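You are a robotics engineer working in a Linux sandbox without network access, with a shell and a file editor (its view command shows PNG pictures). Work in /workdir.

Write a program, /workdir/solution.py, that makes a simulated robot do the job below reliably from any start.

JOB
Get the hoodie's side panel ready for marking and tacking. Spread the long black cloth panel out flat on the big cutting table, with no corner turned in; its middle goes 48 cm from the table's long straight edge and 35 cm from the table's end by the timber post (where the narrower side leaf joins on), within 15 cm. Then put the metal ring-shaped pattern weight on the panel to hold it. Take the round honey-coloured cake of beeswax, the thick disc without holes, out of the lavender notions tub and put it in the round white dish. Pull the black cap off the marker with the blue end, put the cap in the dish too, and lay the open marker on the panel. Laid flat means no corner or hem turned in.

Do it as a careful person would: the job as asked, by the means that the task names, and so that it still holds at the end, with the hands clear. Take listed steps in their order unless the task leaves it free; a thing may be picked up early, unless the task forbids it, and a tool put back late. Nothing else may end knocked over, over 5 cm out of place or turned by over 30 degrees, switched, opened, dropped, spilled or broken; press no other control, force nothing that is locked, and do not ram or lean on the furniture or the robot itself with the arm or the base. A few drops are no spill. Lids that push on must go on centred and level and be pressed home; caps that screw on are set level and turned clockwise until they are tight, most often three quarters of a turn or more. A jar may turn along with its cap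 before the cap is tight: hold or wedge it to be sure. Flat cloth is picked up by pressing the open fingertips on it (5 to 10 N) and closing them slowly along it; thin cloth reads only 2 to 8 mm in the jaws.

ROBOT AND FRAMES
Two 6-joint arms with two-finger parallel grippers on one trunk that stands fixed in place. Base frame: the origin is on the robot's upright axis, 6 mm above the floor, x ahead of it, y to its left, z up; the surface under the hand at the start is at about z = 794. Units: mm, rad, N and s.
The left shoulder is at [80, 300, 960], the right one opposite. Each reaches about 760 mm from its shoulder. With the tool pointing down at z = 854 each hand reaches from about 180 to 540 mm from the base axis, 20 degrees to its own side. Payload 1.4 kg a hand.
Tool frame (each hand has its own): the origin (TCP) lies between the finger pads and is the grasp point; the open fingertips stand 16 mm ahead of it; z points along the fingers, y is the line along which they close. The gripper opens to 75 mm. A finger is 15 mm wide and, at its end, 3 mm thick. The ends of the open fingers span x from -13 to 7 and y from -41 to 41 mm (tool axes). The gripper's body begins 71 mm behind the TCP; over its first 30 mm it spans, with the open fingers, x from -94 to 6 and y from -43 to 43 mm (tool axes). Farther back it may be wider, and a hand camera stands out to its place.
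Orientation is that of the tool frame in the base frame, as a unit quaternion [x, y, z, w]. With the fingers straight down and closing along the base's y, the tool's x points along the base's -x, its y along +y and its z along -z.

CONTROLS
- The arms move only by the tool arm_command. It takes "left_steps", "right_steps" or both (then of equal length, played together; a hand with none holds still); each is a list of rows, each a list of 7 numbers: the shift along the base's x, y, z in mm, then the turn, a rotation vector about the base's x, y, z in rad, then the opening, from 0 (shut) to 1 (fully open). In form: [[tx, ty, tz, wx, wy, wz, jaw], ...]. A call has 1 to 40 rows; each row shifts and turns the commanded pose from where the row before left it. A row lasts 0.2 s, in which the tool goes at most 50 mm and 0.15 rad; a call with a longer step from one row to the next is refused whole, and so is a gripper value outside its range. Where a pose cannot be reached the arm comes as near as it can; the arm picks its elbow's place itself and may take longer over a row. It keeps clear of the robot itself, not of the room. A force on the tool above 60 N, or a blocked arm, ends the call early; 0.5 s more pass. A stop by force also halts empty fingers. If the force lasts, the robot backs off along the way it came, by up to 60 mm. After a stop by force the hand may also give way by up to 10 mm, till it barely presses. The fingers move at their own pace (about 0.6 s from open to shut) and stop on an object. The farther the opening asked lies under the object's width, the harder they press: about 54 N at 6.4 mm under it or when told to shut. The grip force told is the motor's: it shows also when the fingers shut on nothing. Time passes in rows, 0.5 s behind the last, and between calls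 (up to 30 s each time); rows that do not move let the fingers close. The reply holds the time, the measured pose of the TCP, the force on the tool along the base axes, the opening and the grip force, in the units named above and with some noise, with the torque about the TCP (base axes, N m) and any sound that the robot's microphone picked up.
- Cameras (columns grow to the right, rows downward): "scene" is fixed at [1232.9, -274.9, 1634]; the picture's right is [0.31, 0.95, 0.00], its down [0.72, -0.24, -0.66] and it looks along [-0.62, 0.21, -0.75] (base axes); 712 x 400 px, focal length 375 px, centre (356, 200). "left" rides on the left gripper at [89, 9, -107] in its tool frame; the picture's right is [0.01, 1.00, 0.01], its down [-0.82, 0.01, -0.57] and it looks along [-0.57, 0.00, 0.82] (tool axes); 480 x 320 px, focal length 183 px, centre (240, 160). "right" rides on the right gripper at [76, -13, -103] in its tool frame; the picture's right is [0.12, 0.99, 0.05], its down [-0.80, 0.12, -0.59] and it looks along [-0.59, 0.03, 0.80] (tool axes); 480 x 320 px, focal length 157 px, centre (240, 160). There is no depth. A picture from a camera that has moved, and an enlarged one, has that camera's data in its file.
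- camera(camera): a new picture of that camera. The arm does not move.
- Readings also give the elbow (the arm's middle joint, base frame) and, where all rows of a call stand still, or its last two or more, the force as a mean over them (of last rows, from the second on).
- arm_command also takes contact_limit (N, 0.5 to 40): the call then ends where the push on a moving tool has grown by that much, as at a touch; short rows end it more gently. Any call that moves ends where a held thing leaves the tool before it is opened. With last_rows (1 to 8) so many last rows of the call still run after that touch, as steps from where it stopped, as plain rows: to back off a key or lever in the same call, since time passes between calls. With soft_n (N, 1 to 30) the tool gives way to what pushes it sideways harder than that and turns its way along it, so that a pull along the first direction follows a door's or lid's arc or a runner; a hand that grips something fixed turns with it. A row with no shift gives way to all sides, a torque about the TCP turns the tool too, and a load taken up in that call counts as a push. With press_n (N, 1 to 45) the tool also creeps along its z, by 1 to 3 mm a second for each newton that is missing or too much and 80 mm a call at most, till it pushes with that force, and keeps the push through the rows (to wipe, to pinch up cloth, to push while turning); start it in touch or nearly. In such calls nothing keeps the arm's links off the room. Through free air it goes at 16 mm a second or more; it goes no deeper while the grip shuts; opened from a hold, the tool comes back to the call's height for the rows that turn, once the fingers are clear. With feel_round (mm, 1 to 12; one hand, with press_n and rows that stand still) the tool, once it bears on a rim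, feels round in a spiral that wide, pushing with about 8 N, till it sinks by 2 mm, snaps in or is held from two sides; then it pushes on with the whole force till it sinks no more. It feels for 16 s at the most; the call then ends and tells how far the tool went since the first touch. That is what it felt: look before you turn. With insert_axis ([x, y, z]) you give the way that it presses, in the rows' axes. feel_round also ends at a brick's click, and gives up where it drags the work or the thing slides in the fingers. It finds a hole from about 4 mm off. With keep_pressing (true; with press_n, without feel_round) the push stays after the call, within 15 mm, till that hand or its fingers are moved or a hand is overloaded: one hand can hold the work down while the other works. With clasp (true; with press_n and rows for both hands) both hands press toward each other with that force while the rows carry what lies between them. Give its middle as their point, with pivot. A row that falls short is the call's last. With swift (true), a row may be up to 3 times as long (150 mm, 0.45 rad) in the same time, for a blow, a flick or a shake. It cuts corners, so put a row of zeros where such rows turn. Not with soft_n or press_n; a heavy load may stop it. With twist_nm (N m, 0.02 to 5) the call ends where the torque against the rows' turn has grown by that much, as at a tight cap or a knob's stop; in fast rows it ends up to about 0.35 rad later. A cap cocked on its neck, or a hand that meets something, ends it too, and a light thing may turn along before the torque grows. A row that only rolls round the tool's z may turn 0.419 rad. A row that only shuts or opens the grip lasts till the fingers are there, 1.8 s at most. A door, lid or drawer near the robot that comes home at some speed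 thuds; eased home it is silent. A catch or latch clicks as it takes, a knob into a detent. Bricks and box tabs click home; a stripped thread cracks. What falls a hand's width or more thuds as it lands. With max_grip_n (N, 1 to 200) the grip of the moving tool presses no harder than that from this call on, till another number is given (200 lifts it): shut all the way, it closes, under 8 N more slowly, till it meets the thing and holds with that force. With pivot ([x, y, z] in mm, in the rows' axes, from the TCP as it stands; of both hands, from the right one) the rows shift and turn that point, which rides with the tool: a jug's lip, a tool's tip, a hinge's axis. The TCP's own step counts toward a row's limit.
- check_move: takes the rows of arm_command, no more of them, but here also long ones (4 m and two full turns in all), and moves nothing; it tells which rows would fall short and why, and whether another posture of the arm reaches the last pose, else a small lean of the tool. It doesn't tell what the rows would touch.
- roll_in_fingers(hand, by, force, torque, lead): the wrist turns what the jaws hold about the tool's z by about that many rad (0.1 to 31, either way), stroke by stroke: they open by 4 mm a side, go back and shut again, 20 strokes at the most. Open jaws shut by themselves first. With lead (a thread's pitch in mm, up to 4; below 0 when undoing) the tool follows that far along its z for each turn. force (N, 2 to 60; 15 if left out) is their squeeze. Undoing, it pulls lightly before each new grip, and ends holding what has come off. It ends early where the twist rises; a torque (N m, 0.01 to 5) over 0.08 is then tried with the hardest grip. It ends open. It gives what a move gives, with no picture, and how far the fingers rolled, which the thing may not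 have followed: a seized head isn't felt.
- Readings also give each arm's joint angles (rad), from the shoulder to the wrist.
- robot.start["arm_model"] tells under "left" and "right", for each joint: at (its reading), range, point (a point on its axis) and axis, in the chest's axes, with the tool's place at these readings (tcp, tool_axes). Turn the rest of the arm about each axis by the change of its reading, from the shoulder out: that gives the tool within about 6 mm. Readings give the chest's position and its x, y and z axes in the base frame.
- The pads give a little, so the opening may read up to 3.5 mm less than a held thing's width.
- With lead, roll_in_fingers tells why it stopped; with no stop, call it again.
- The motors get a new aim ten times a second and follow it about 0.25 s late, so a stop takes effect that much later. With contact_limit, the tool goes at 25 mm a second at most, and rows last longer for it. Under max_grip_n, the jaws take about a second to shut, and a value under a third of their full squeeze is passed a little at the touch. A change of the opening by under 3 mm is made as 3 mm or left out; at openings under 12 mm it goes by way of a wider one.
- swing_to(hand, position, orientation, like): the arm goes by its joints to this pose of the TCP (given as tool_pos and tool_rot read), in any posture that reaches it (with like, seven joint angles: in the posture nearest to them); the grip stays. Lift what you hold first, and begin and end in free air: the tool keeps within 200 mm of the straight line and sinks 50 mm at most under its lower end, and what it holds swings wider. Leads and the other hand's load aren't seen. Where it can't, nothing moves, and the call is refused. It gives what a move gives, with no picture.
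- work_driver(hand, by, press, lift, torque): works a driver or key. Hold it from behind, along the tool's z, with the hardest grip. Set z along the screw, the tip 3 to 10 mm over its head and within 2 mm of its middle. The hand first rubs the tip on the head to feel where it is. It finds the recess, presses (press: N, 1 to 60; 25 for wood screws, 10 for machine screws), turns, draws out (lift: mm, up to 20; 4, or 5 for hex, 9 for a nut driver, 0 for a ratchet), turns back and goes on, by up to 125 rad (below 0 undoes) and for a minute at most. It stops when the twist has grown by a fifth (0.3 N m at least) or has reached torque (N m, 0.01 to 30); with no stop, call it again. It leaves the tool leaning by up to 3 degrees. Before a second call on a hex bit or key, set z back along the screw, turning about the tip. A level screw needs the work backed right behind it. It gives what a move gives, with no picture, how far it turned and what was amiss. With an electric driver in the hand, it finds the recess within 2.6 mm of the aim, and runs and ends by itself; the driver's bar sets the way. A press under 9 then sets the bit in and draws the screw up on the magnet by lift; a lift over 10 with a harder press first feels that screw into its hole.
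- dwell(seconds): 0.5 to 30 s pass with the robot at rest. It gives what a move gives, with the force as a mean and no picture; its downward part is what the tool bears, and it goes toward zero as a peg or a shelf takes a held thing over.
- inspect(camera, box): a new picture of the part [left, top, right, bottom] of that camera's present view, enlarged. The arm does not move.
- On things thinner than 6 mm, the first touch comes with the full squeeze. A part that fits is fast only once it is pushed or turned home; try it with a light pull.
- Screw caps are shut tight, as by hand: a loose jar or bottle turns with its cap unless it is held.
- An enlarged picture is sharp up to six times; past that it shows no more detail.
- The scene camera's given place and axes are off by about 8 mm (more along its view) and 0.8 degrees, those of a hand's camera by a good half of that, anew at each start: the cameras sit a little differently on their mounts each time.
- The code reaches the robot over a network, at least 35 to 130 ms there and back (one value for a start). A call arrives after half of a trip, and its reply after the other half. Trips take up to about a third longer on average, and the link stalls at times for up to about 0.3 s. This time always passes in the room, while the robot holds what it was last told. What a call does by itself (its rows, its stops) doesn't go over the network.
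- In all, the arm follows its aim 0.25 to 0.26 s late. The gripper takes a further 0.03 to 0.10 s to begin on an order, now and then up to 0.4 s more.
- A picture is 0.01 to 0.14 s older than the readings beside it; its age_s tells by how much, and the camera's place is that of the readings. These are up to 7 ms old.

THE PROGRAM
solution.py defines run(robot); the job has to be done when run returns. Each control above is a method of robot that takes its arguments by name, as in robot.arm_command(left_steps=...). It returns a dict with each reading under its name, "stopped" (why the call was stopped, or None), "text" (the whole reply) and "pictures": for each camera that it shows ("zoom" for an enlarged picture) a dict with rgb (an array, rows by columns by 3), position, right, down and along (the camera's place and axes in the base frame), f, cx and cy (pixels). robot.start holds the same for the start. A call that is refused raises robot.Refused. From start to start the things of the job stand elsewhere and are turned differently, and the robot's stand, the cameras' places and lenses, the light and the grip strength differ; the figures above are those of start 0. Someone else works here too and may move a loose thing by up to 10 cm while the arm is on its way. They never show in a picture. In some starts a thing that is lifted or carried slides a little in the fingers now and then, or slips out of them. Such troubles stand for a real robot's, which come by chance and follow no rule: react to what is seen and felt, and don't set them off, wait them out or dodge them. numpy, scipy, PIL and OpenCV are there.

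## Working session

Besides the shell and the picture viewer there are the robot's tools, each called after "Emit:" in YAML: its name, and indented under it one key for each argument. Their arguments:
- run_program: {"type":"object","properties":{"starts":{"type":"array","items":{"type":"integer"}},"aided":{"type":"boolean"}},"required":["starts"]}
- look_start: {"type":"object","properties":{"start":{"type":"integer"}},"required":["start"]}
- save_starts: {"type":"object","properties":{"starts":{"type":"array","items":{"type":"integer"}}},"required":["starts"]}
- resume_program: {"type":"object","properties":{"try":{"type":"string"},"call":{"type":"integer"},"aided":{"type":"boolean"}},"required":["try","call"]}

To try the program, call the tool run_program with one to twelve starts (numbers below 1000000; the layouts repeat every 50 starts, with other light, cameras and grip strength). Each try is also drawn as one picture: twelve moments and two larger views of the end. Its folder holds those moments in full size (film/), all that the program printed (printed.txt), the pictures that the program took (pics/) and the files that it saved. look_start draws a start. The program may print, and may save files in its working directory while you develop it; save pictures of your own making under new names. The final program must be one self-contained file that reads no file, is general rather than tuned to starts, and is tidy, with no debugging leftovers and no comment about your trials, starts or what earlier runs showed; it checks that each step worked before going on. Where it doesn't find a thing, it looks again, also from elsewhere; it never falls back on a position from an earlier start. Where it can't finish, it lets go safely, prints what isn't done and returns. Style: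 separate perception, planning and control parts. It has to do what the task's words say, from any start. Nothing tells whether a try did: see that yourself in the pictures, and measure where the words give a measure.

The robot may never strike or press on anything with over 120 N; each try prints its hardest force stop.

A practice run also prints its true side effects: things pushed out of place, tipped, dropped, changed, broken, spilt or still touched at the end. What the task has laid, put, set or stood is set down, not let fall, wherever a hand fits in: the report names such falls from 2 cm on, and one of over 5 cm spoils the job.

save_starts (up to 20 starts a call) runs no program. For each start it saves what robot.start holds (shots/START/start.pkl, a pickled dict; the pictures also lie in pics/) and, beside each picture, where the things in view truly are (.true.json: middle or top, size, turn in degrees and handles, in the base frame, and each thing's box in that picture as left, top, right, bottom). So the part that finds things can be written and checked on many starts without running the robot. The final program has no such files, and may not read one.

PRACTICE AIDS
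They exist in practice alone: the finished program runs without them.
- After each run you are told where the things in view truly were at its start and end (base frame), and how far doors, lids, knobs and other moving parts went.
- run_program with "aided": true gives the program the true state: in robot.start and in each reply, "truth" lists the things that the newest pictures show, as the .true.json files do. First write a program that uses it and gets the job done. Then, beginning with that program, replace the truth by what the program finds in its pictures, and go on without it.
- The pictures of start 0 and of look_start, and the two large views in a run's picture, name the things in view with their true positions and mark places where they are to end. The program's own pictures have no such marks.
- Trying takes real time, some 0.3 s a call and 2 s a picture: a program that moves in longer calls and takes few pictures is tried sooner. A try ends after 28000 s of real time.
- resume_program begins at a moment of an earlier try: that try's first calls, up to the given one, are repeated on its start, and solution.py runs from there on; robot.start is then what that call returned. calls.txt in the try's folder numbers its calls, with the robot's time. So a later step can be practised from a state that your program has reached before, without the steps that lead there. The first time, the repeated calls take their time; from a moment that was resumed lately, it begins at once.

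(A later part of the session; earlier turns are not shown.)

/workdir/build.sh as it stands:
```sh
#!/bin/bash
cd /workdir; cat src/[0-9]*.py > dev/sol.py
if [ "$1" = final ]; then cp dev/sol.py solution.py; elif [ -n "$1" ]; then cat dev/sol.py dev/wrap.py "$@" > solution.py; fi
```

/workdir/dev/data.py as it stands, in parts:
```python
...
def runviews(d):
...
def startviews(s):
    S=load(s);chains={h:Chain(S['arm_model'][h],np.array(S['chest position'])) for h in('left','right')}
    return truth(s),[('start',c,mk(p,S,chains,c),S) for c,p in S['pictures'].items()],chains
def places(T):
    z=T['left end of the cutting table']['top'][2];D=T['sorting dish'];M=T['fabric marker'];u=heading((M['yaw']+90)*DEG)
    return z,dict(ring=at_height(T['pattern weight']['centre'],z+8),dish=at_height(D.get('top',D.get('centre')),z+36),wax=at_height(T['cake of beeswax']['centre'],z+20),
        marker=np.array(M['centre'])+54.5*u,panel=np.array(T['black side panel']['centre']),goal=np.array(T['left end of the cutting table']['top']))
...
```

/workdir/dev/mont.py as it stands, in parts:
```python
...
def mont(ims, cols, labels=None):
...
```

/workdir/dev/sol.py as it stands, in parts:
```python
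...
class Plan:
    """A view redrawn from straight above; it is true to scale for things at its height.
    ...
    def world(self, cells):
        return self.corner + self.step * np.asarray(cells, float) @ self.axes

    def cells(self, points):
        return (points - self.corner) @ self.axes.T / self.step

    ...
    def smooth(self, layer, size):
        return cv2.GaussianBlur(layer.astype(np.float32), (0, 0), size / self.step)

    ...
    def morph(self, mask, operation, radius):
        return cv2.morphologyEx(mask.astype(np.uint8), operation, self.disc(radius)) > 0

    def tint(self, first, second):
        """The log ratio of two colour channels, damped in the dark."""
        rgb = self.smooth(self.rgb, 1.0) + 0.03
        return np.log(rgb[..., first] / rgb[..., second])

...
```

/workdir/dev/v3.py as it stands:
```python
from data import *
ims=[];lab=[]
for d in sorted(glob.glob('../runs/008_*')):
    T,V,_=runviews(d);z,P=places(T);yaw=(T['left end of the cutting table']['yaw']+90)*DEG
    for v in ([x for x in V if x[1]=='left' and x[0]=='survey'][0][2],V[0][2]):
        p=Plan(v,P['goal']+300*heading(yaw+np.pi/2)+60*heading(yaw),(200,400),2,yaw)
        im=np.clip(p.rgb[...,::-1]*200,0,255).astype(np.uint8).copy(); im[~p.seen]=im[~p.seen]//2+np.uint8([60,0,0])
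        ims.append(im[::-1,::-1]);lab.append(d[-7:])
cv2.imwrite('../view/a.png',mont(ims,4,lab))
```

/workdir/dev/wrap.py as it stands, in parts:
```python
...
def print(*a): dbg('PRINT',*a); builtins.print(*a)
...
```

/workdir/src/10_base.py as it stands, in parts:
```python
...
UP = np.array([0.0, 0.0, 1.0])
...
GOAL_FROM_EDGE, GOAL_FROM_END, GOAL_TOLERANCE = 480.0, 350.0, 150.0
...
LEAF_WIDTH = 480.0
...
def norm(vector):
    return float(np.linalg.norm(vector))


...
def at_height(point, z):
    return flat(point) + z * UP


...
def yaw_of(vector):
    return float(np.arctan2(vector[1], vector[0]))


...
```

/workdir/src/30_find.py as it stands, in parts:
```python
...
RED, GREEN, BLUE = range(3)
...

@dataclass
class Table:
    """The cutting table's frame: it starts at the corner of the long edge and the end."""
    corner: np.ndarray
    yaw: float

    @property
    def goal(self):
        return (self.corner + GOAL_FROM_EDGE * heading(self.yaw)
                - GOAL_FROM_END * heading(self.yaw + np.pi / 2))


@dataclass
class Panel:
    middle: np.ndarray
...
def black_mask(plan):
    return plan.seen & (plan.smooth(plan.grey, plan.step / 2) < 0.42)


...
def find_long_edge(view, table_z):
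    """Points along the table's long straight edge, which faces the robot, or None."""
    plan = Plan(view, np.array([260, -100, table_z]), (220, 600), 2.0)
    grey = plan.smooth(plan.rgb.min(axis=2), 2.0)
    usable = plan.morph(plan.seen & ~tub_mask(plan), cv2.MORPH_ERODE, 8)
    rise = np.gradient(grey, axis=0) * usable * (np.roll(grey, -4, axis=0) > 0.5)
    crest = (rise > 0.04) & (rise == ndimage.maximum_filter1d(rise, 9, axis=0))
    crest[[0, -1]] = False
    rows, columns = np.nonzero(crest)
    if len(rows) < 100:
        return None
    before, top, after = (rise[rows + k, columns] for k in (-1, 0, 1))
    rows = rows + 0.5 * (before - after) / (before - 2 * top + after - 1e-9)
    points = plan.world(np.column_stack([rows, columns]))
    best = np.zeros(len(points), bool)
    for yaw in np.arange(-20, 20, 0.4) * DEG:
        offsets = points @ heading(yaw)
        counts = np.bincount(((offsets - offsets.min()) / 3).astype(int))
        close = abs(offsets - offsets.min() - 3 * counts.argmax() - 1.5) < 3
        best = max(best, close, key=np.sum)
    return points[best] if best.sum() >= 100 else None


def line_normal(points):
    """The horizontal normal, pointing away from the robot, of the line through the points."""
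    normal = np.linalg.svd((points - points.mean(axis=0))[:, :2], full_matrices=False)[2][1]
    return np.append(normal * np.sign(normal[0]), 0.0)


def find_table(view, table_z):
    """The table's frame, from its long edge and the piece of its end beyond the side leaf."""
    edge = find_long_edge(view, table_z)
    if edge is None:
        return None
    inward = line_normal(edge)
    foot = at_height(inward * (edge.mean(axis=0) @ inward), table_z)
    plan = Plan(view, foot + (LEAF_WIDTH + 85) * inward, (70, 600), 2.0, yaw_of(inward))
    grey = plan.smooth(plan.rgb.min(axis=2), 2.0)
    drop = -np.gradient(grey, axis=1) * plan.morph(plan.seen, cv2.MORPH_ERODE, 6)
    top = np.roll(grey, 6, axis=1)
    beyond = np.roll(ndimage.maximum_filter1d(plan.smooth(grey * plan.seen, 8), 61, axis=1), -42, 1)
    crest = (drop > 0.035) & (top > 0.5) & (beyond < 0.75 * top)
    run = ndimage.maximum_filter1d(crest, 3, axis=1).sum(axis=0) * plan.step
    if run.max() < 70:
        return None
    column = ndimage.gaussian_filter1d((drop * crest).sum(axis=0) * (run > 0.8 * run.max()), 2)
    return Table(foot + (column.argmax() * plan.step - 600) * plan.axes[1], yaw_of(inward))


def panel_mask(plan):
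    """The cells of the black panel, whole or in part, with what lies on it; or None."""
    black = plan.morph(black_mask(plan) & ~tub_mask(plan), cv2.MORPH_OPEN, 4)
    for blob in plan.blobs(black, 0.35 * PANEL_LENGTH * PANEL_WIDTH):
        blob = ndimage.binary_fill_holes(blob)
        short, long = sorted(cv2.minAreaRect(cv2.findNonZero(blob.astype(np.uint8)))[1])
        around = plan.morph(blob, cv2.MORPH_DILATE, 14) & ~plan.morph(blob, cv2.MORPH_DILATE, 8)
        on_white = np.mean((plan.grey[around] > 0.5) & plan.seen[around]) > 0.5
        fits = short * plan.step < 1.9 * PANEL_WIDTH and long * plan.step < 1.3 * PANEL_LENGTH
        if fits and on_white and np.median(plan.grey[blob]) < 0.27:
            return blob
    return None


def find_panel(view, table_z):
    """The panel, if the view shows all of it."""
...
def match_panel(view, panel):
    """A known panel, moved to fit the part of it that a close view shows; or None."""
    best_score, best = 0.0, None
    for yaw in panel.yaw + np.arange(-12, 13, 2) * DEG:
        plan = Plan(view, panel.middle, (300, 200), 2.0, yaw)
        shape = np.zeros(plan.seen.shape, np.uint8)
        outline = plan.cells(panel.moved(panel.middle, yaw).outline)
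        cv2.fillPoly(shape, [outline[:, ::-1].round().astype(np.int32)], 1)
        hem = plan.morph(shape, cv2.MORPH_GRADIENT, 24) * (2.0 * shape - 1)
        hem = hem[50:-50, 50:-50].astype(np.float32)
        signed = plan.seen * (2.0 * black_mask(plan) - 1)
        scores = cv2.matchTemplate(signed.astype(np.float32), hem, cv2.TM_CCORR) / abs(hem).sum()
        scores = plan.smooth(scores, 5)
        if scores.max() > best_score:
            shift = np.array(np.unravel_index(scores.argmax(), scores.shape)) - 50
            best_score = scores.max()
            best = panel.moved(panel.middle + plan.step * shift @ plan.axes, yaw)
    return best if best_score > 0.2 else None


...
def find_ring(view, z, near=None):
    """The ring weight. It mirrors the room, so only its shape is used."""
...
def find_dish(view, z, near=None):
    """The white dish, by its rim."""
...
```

View /workdir/view/a.png

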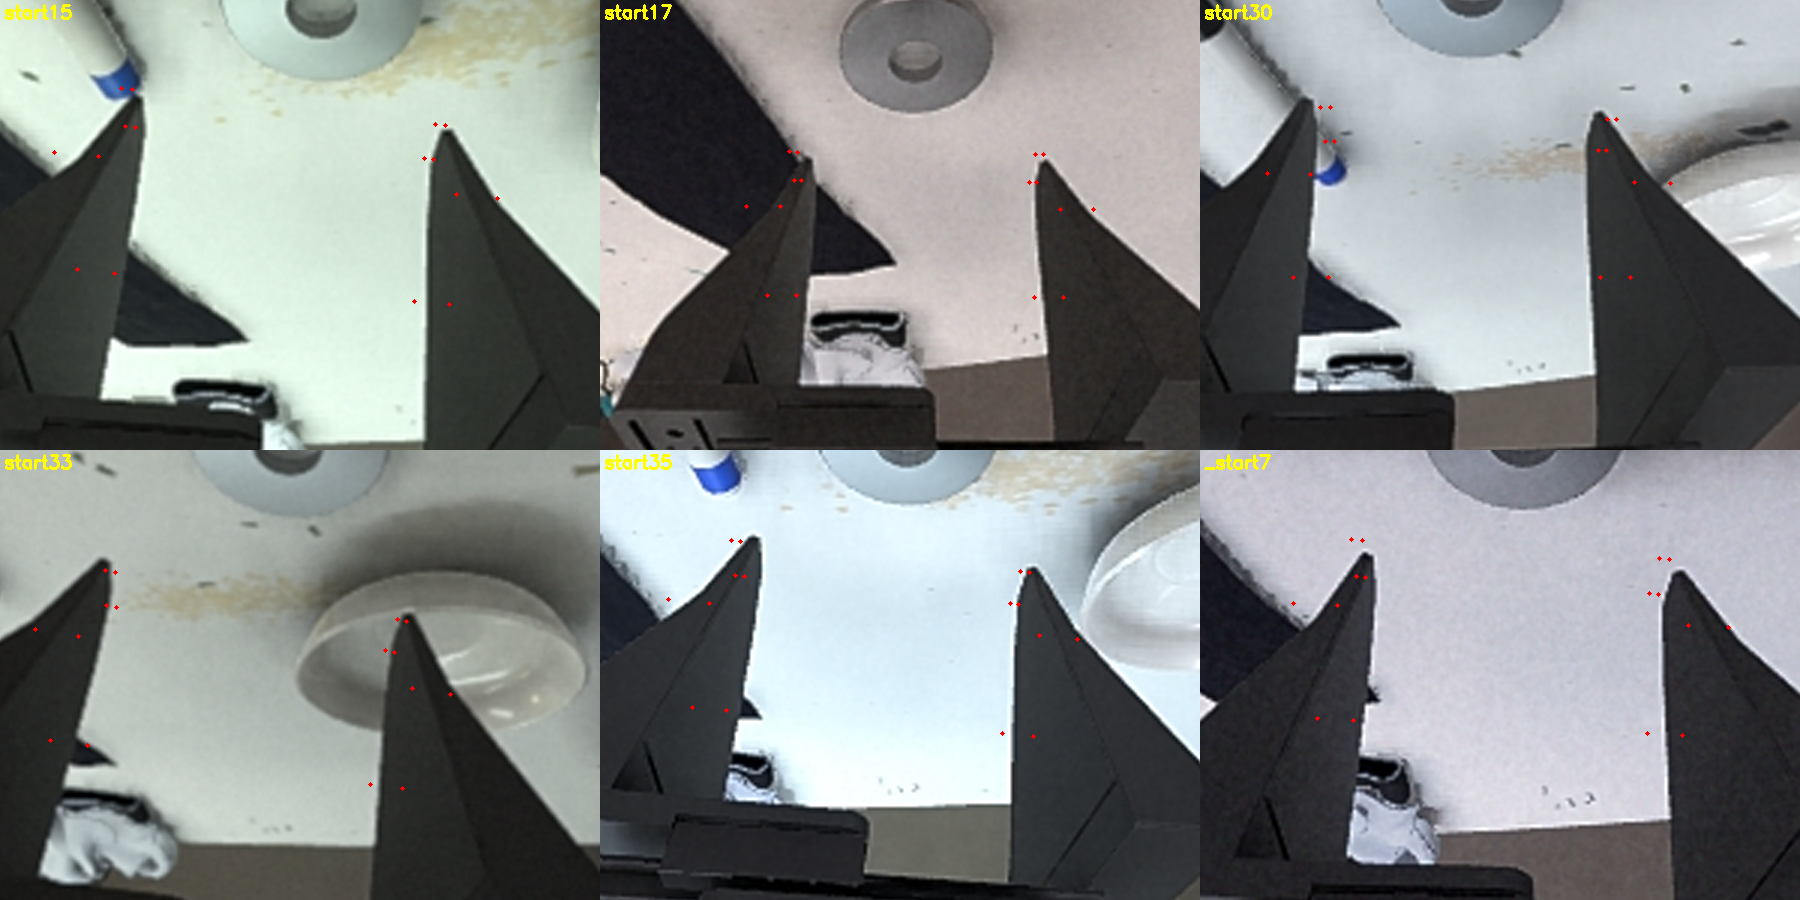

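```bash
cd /workdir/dev && sed -i "s/for v in (\[x for x in V if x\[1\]=='left' and x\[0\]=='survey'\]\[0\]\[2\],V\[0\]\[2\]):/for v in [x[2] for x in V if x[1]=='left' and x[0]=='survey'][:1]+[V[0][2]]:/; s/(200,400),2,yaw/(200,400),2.5,yaw/" v3.py && rm ../view/a.png && python v3.py
```

```text
(no output)
```

View /workdir/view/a.png

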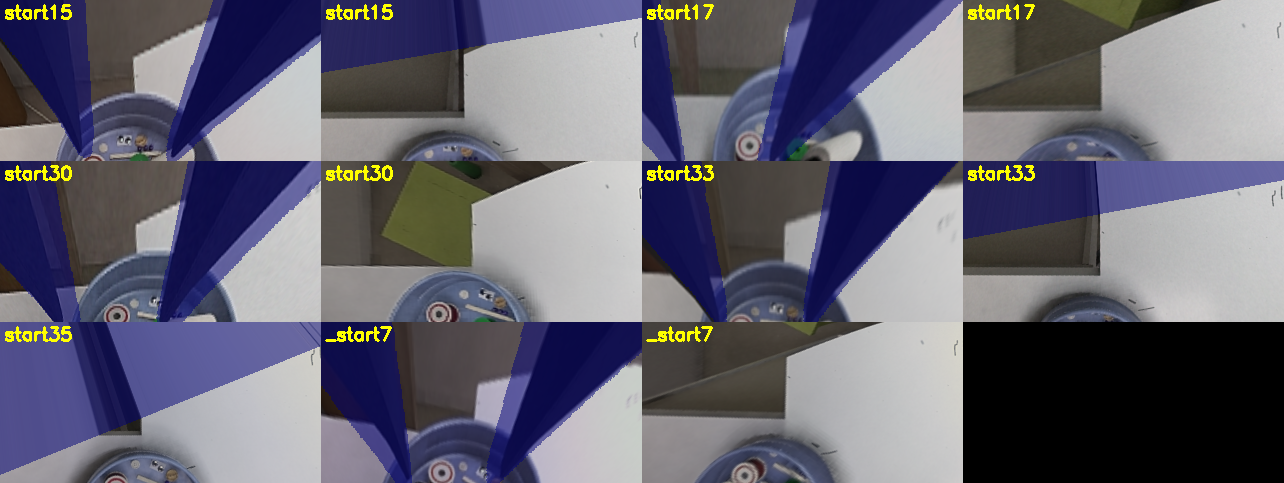

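```bash
cd /workdir && python - <<'E'
s=open('src/30_find.py').read()
a=s.index('@dataclass\nclass Table');b=s.index('@dataclass\nclass Panel')
s=s[:a]+'''@dataclass
class Edge:
    """The table's long straight edge: a point on it and the way into the table."""
    point: np.ndarray
    inward: np.ndarray

    def goal(self, end):
        """Where the panel's middle belongs, given a point on the table's end."""
        along = np.cross(UP, self.inward)
        return (self.point + GOAL_FROM_EDGE * self.inward
                + ((end - self.point) @ along - GOAL_FROM_END) * along)


'''+s[b:]
s=s.replace('''    """Points along the table's long straight edge, which faces the robot, or None."""''','''    """The table's long straight edge, which faces the robot, or None."""''')
s=s.replace('''    return points[best] if best.sum() >= 100 else None
''','''    if best.sum() < 100:
        return None
    inward = line_normal(points[best])
    return Edge(at_height(inward * (points[best].mean(axis=0) @ inward), table_z), inward)
''')
a=s.index('def find_table(');b=s.index('def panel_mask')
s=s[:a]+'''def find_table_end(view, edge):
    """A point on the piece of the table's end that stands out beyond the side leaf, or None."""
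    plan = Plan(view, edge.point + (LEAF_WIDTH + 90) * edge.inward, (130, 600), 2.0,
                yaw_of(edge.inward))
    pale = plan.seen & (plan.smooth(plan.rgb.min(axis=2), 2.0) > 0.58)
    pale = plan.morph(pale & (plan.tint(BLUE, RED) < 0.15), cv2.MORPH_OPEN, 10)
    gap = plan.seen & ~pale & (plan.tint(BLUE, RED) < 0.15)
    ends = []
    for row in np.flatnonzero(pale.any(axis=1)):
        last = np.flatnonzero(pale[row])[-1]
        if gap[row, last + 2:last + 12].sum() == 10 and pale[row, last - 20:last].sum() == 20:
            ends.append((row, last + 0.5))
    ends = np.reshape(ends, (-1, 2))
    straight = max((ends[abs(ends[:, 1] - column) <= 2] for column in ends[:, 1]), key=len,
                   default=ends)
    return plan.world(straight.mean(axis=0)) if len(straight) * plan.step >= 36 else None


'''+s[b:]
s=s.replace('''        signed = plan.seen * (2.0 * black_mask(plan) - 1)
''','''        rays = view.origin - plan.points
        steepness = rays[..., 2] / np.linalg.norm(rays, axis=2)
        signed = plan.seen * (2.0 * black_mask(plan) - 1) * steepness ** 2
''').replace("return best if best_score > 0.2 else None","return best if best_score > 0.08 else None")
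open('src/30_find.py','w').write(s)
E
./build.sh; cd dev; cat > t_tab.py <<'E'
from data import *
o=[]
for s in range(40):
    T,V,_=startviews(s);z,P=places(T);v=[x for x in V if x[1]=='scene'][0][2]
    e=find_long_edge(v,794.);end=e and find_table_end(v,e);p=find_panel(v,794.);d=find_dish(v,830.)
    if e is None or end is None: o.append(f'{s}:{"noedge" if e is None else "noend"}');continue
    o.append(f'{s}:{(e.goal(end)-d.pos-P["goal"]+P["dish"])[:2].round()}'+(f'L{p.length:.0f}A{p.area/100:.0f}' if p else ''))
print(' '.join(o))
for d in sorted(glob.glob('../runs/008_*')):
    T,V,_=runviews(d);z,P=places(T);e=find_long_edge(V[0][2],z)
    print(d[-7:],[(i,c[0],int((e.goal(x)-P['goal'])[1])) for i,(t,c,v,r) in enumerate(V) if not t.endswith('_z') and t!='tips' for x in [find_table_end(v,e)] if x is not None])
E
python t_tab.py
```

```text
0:[ 2. -6.]L333A356 1:[-3. -5.]L341A370 2:[-1. -7.]L335A356 3:[ 2. -6.] 4:[-4.  5.]L349A384 5:[-4. -3.]L342A373 6:[-32.   9.]L344A374 7:[-33.   1.]L338A357 8:[-4. -3.]L340A367 9:[-3. -2.]L340A366 10:[-5. -2.]L344A376 11:[-9.  0.]L350A384 12:[2. 6.]L338A365 13:[ 8. -8.]L324A343 14:[-2. -7.] 15:[-6. -4.]L343A374 16:[-7.  4.]L346A378 17:[-40.  37.]L356A394 18:[-3. -2.]L341A369 19:[ 4. -4.]L334A361 20:[ 1. -4.] 21:[-7.  4.] 22:noend 23:[ 1. -9.]L337A364 24:[-10.   2.] 25:[-2.  0.] 26:[-4.  3.]L341A371 27:[  5. -12.]L328A351 28:[-7. -6.]L346A376 29:[-3. -2.]L342A374 30:[ 2. -6.]L336A359 31:[ 4. -2.] 32:[  3. -11.] 33:[-6. -4.]L347A387 34:[  5. -11.]L330A343 35:[-5. -3.] 36:[-6. -6.]L345A376 37:[-2. -0.]L341A369 38:noend 39:noend
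start15 [(0, 's', -9), (2, 'l', 22), (6, 'r', 110), (14, 'r', 138), (19, 'l', 14), (20, 'l', 20), (22, 'l', -3)]
start17 [(0, 's', 3), (2, 'l', 39), (16, 'r', 524), (18, 'r', -9), (19, 'l', 551), (20, 'l', -14)]
start30 [(0, 's', -27), (2, 'l', -12), (18, 'r', 34), (19, 'l', 11), (20, 'l', 14), (22, 'l', -583)]
start33 [(0, 's', 8), (2, 'l', 6), (6, 'r', 28), (14, 'r', 32), (18, 'r', -6), (19, 'l', -4), (25, 'l', -10)]
start35 [(2, 'l', -32), (14, 'r', -57)]
_start7 [(0, 's', -7), (14, 'r', 48), (18, 'r', 41), (19, 'l', -35), (20, 'l', -52)]
```

```bash
cd /workdir && sed -i 's/(LEAF_WIDTH + 90) \* edge.inward, (130, 600)/(LEAF_WIDTH + 100) * edge.inward, (100, 600)/' src/30_find.py && ./build.sh && cd dev && cat > v1.py <<'E'
from data import *
import sys
ims=[];lab=[]
for s in (6,7,17):
    T,V,_=startviews(s);z,P=places(T)
    v=[x for x in V if x[1]=='scene'][0][2]
    p=Plan(v,np.array([400,-100,794.]),(300,600),2.5)
    im=np.clip(p.rgb[...,::-1]*200,0,255).astype(np.uint8).copy(); im[~p.seen]//=2
    e=find_long_edge(v,794.);d=find_dish(v,830.);r=find_ring(v,802.)
    for k in range(-700,700,40): cv2.circle(im,tuple(p.cells(e.point+k*np.cross(UP,e.inward))[::-1].astype(int)),1,(0,0,255),-1)
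    cv2.circle(im,tuple(p.cells(d.pos)[::-1].astype(int)),23,(0,255,0),1)
    ims.append(im[::-1,::-1]);lab.append(s)
cv2.imwrite('../view/a.png',mont(ims,3,lab))
E
python v1.py
```

```text
(no output)
```

View /workdir/view/a.png

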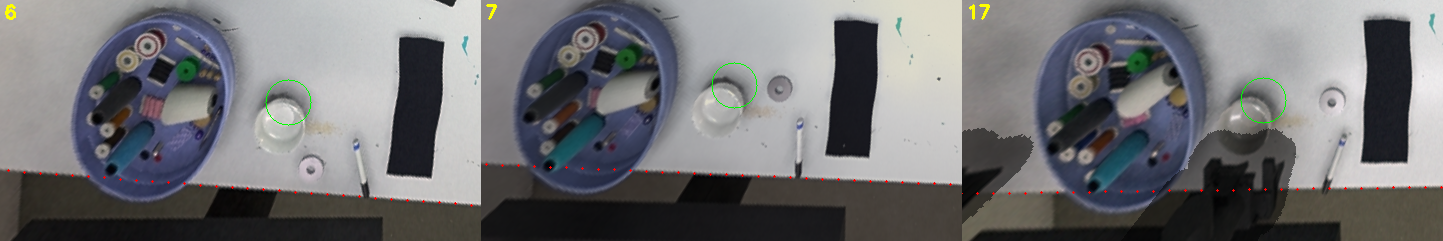

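```bash
cd /workdir/dev && python - <<'E'
from data import *
for s in (6,7,17,0):
    T,V,_=startviews(s);z,P=places(T);v=[x for x in V if x[1]=='scene'][0][2]
    e=find_long_edge(v,794.)
    print(s,z,v.origin,find_dish(v,830.).pos-P['dish'],find_ring(v,802.).pos-P['ring'],e.goal(find_table_end(v,e))-P['goal'])
E
```

```text
6 791.0 [1150.4 -528.3 1576.2] [ 31.62 -25.77   3.  ] [  0.88 -20.29   3.  ] [ -0.23 -16.57   3.  ]
7 797.0 [1144.6 -588.1 1462.3] [54.46 -5.28 -3.  ] [19.11 12.44 -3.  ] [21.29 -3.88 -3.  ]
17 807.0 [1140.  -717.3 1501.7] [  7.42 -19.35 -13.  ] [-20.07  -2.92 -13.  ] [-32.98  17.79 -13.  ]
0 794.0 [1232.9 -274.9 1634. ] [24.89 -5.23  0.  ] [23.47 -4.88  0.  ] [ 26.4  -10.89   0.  ]
```

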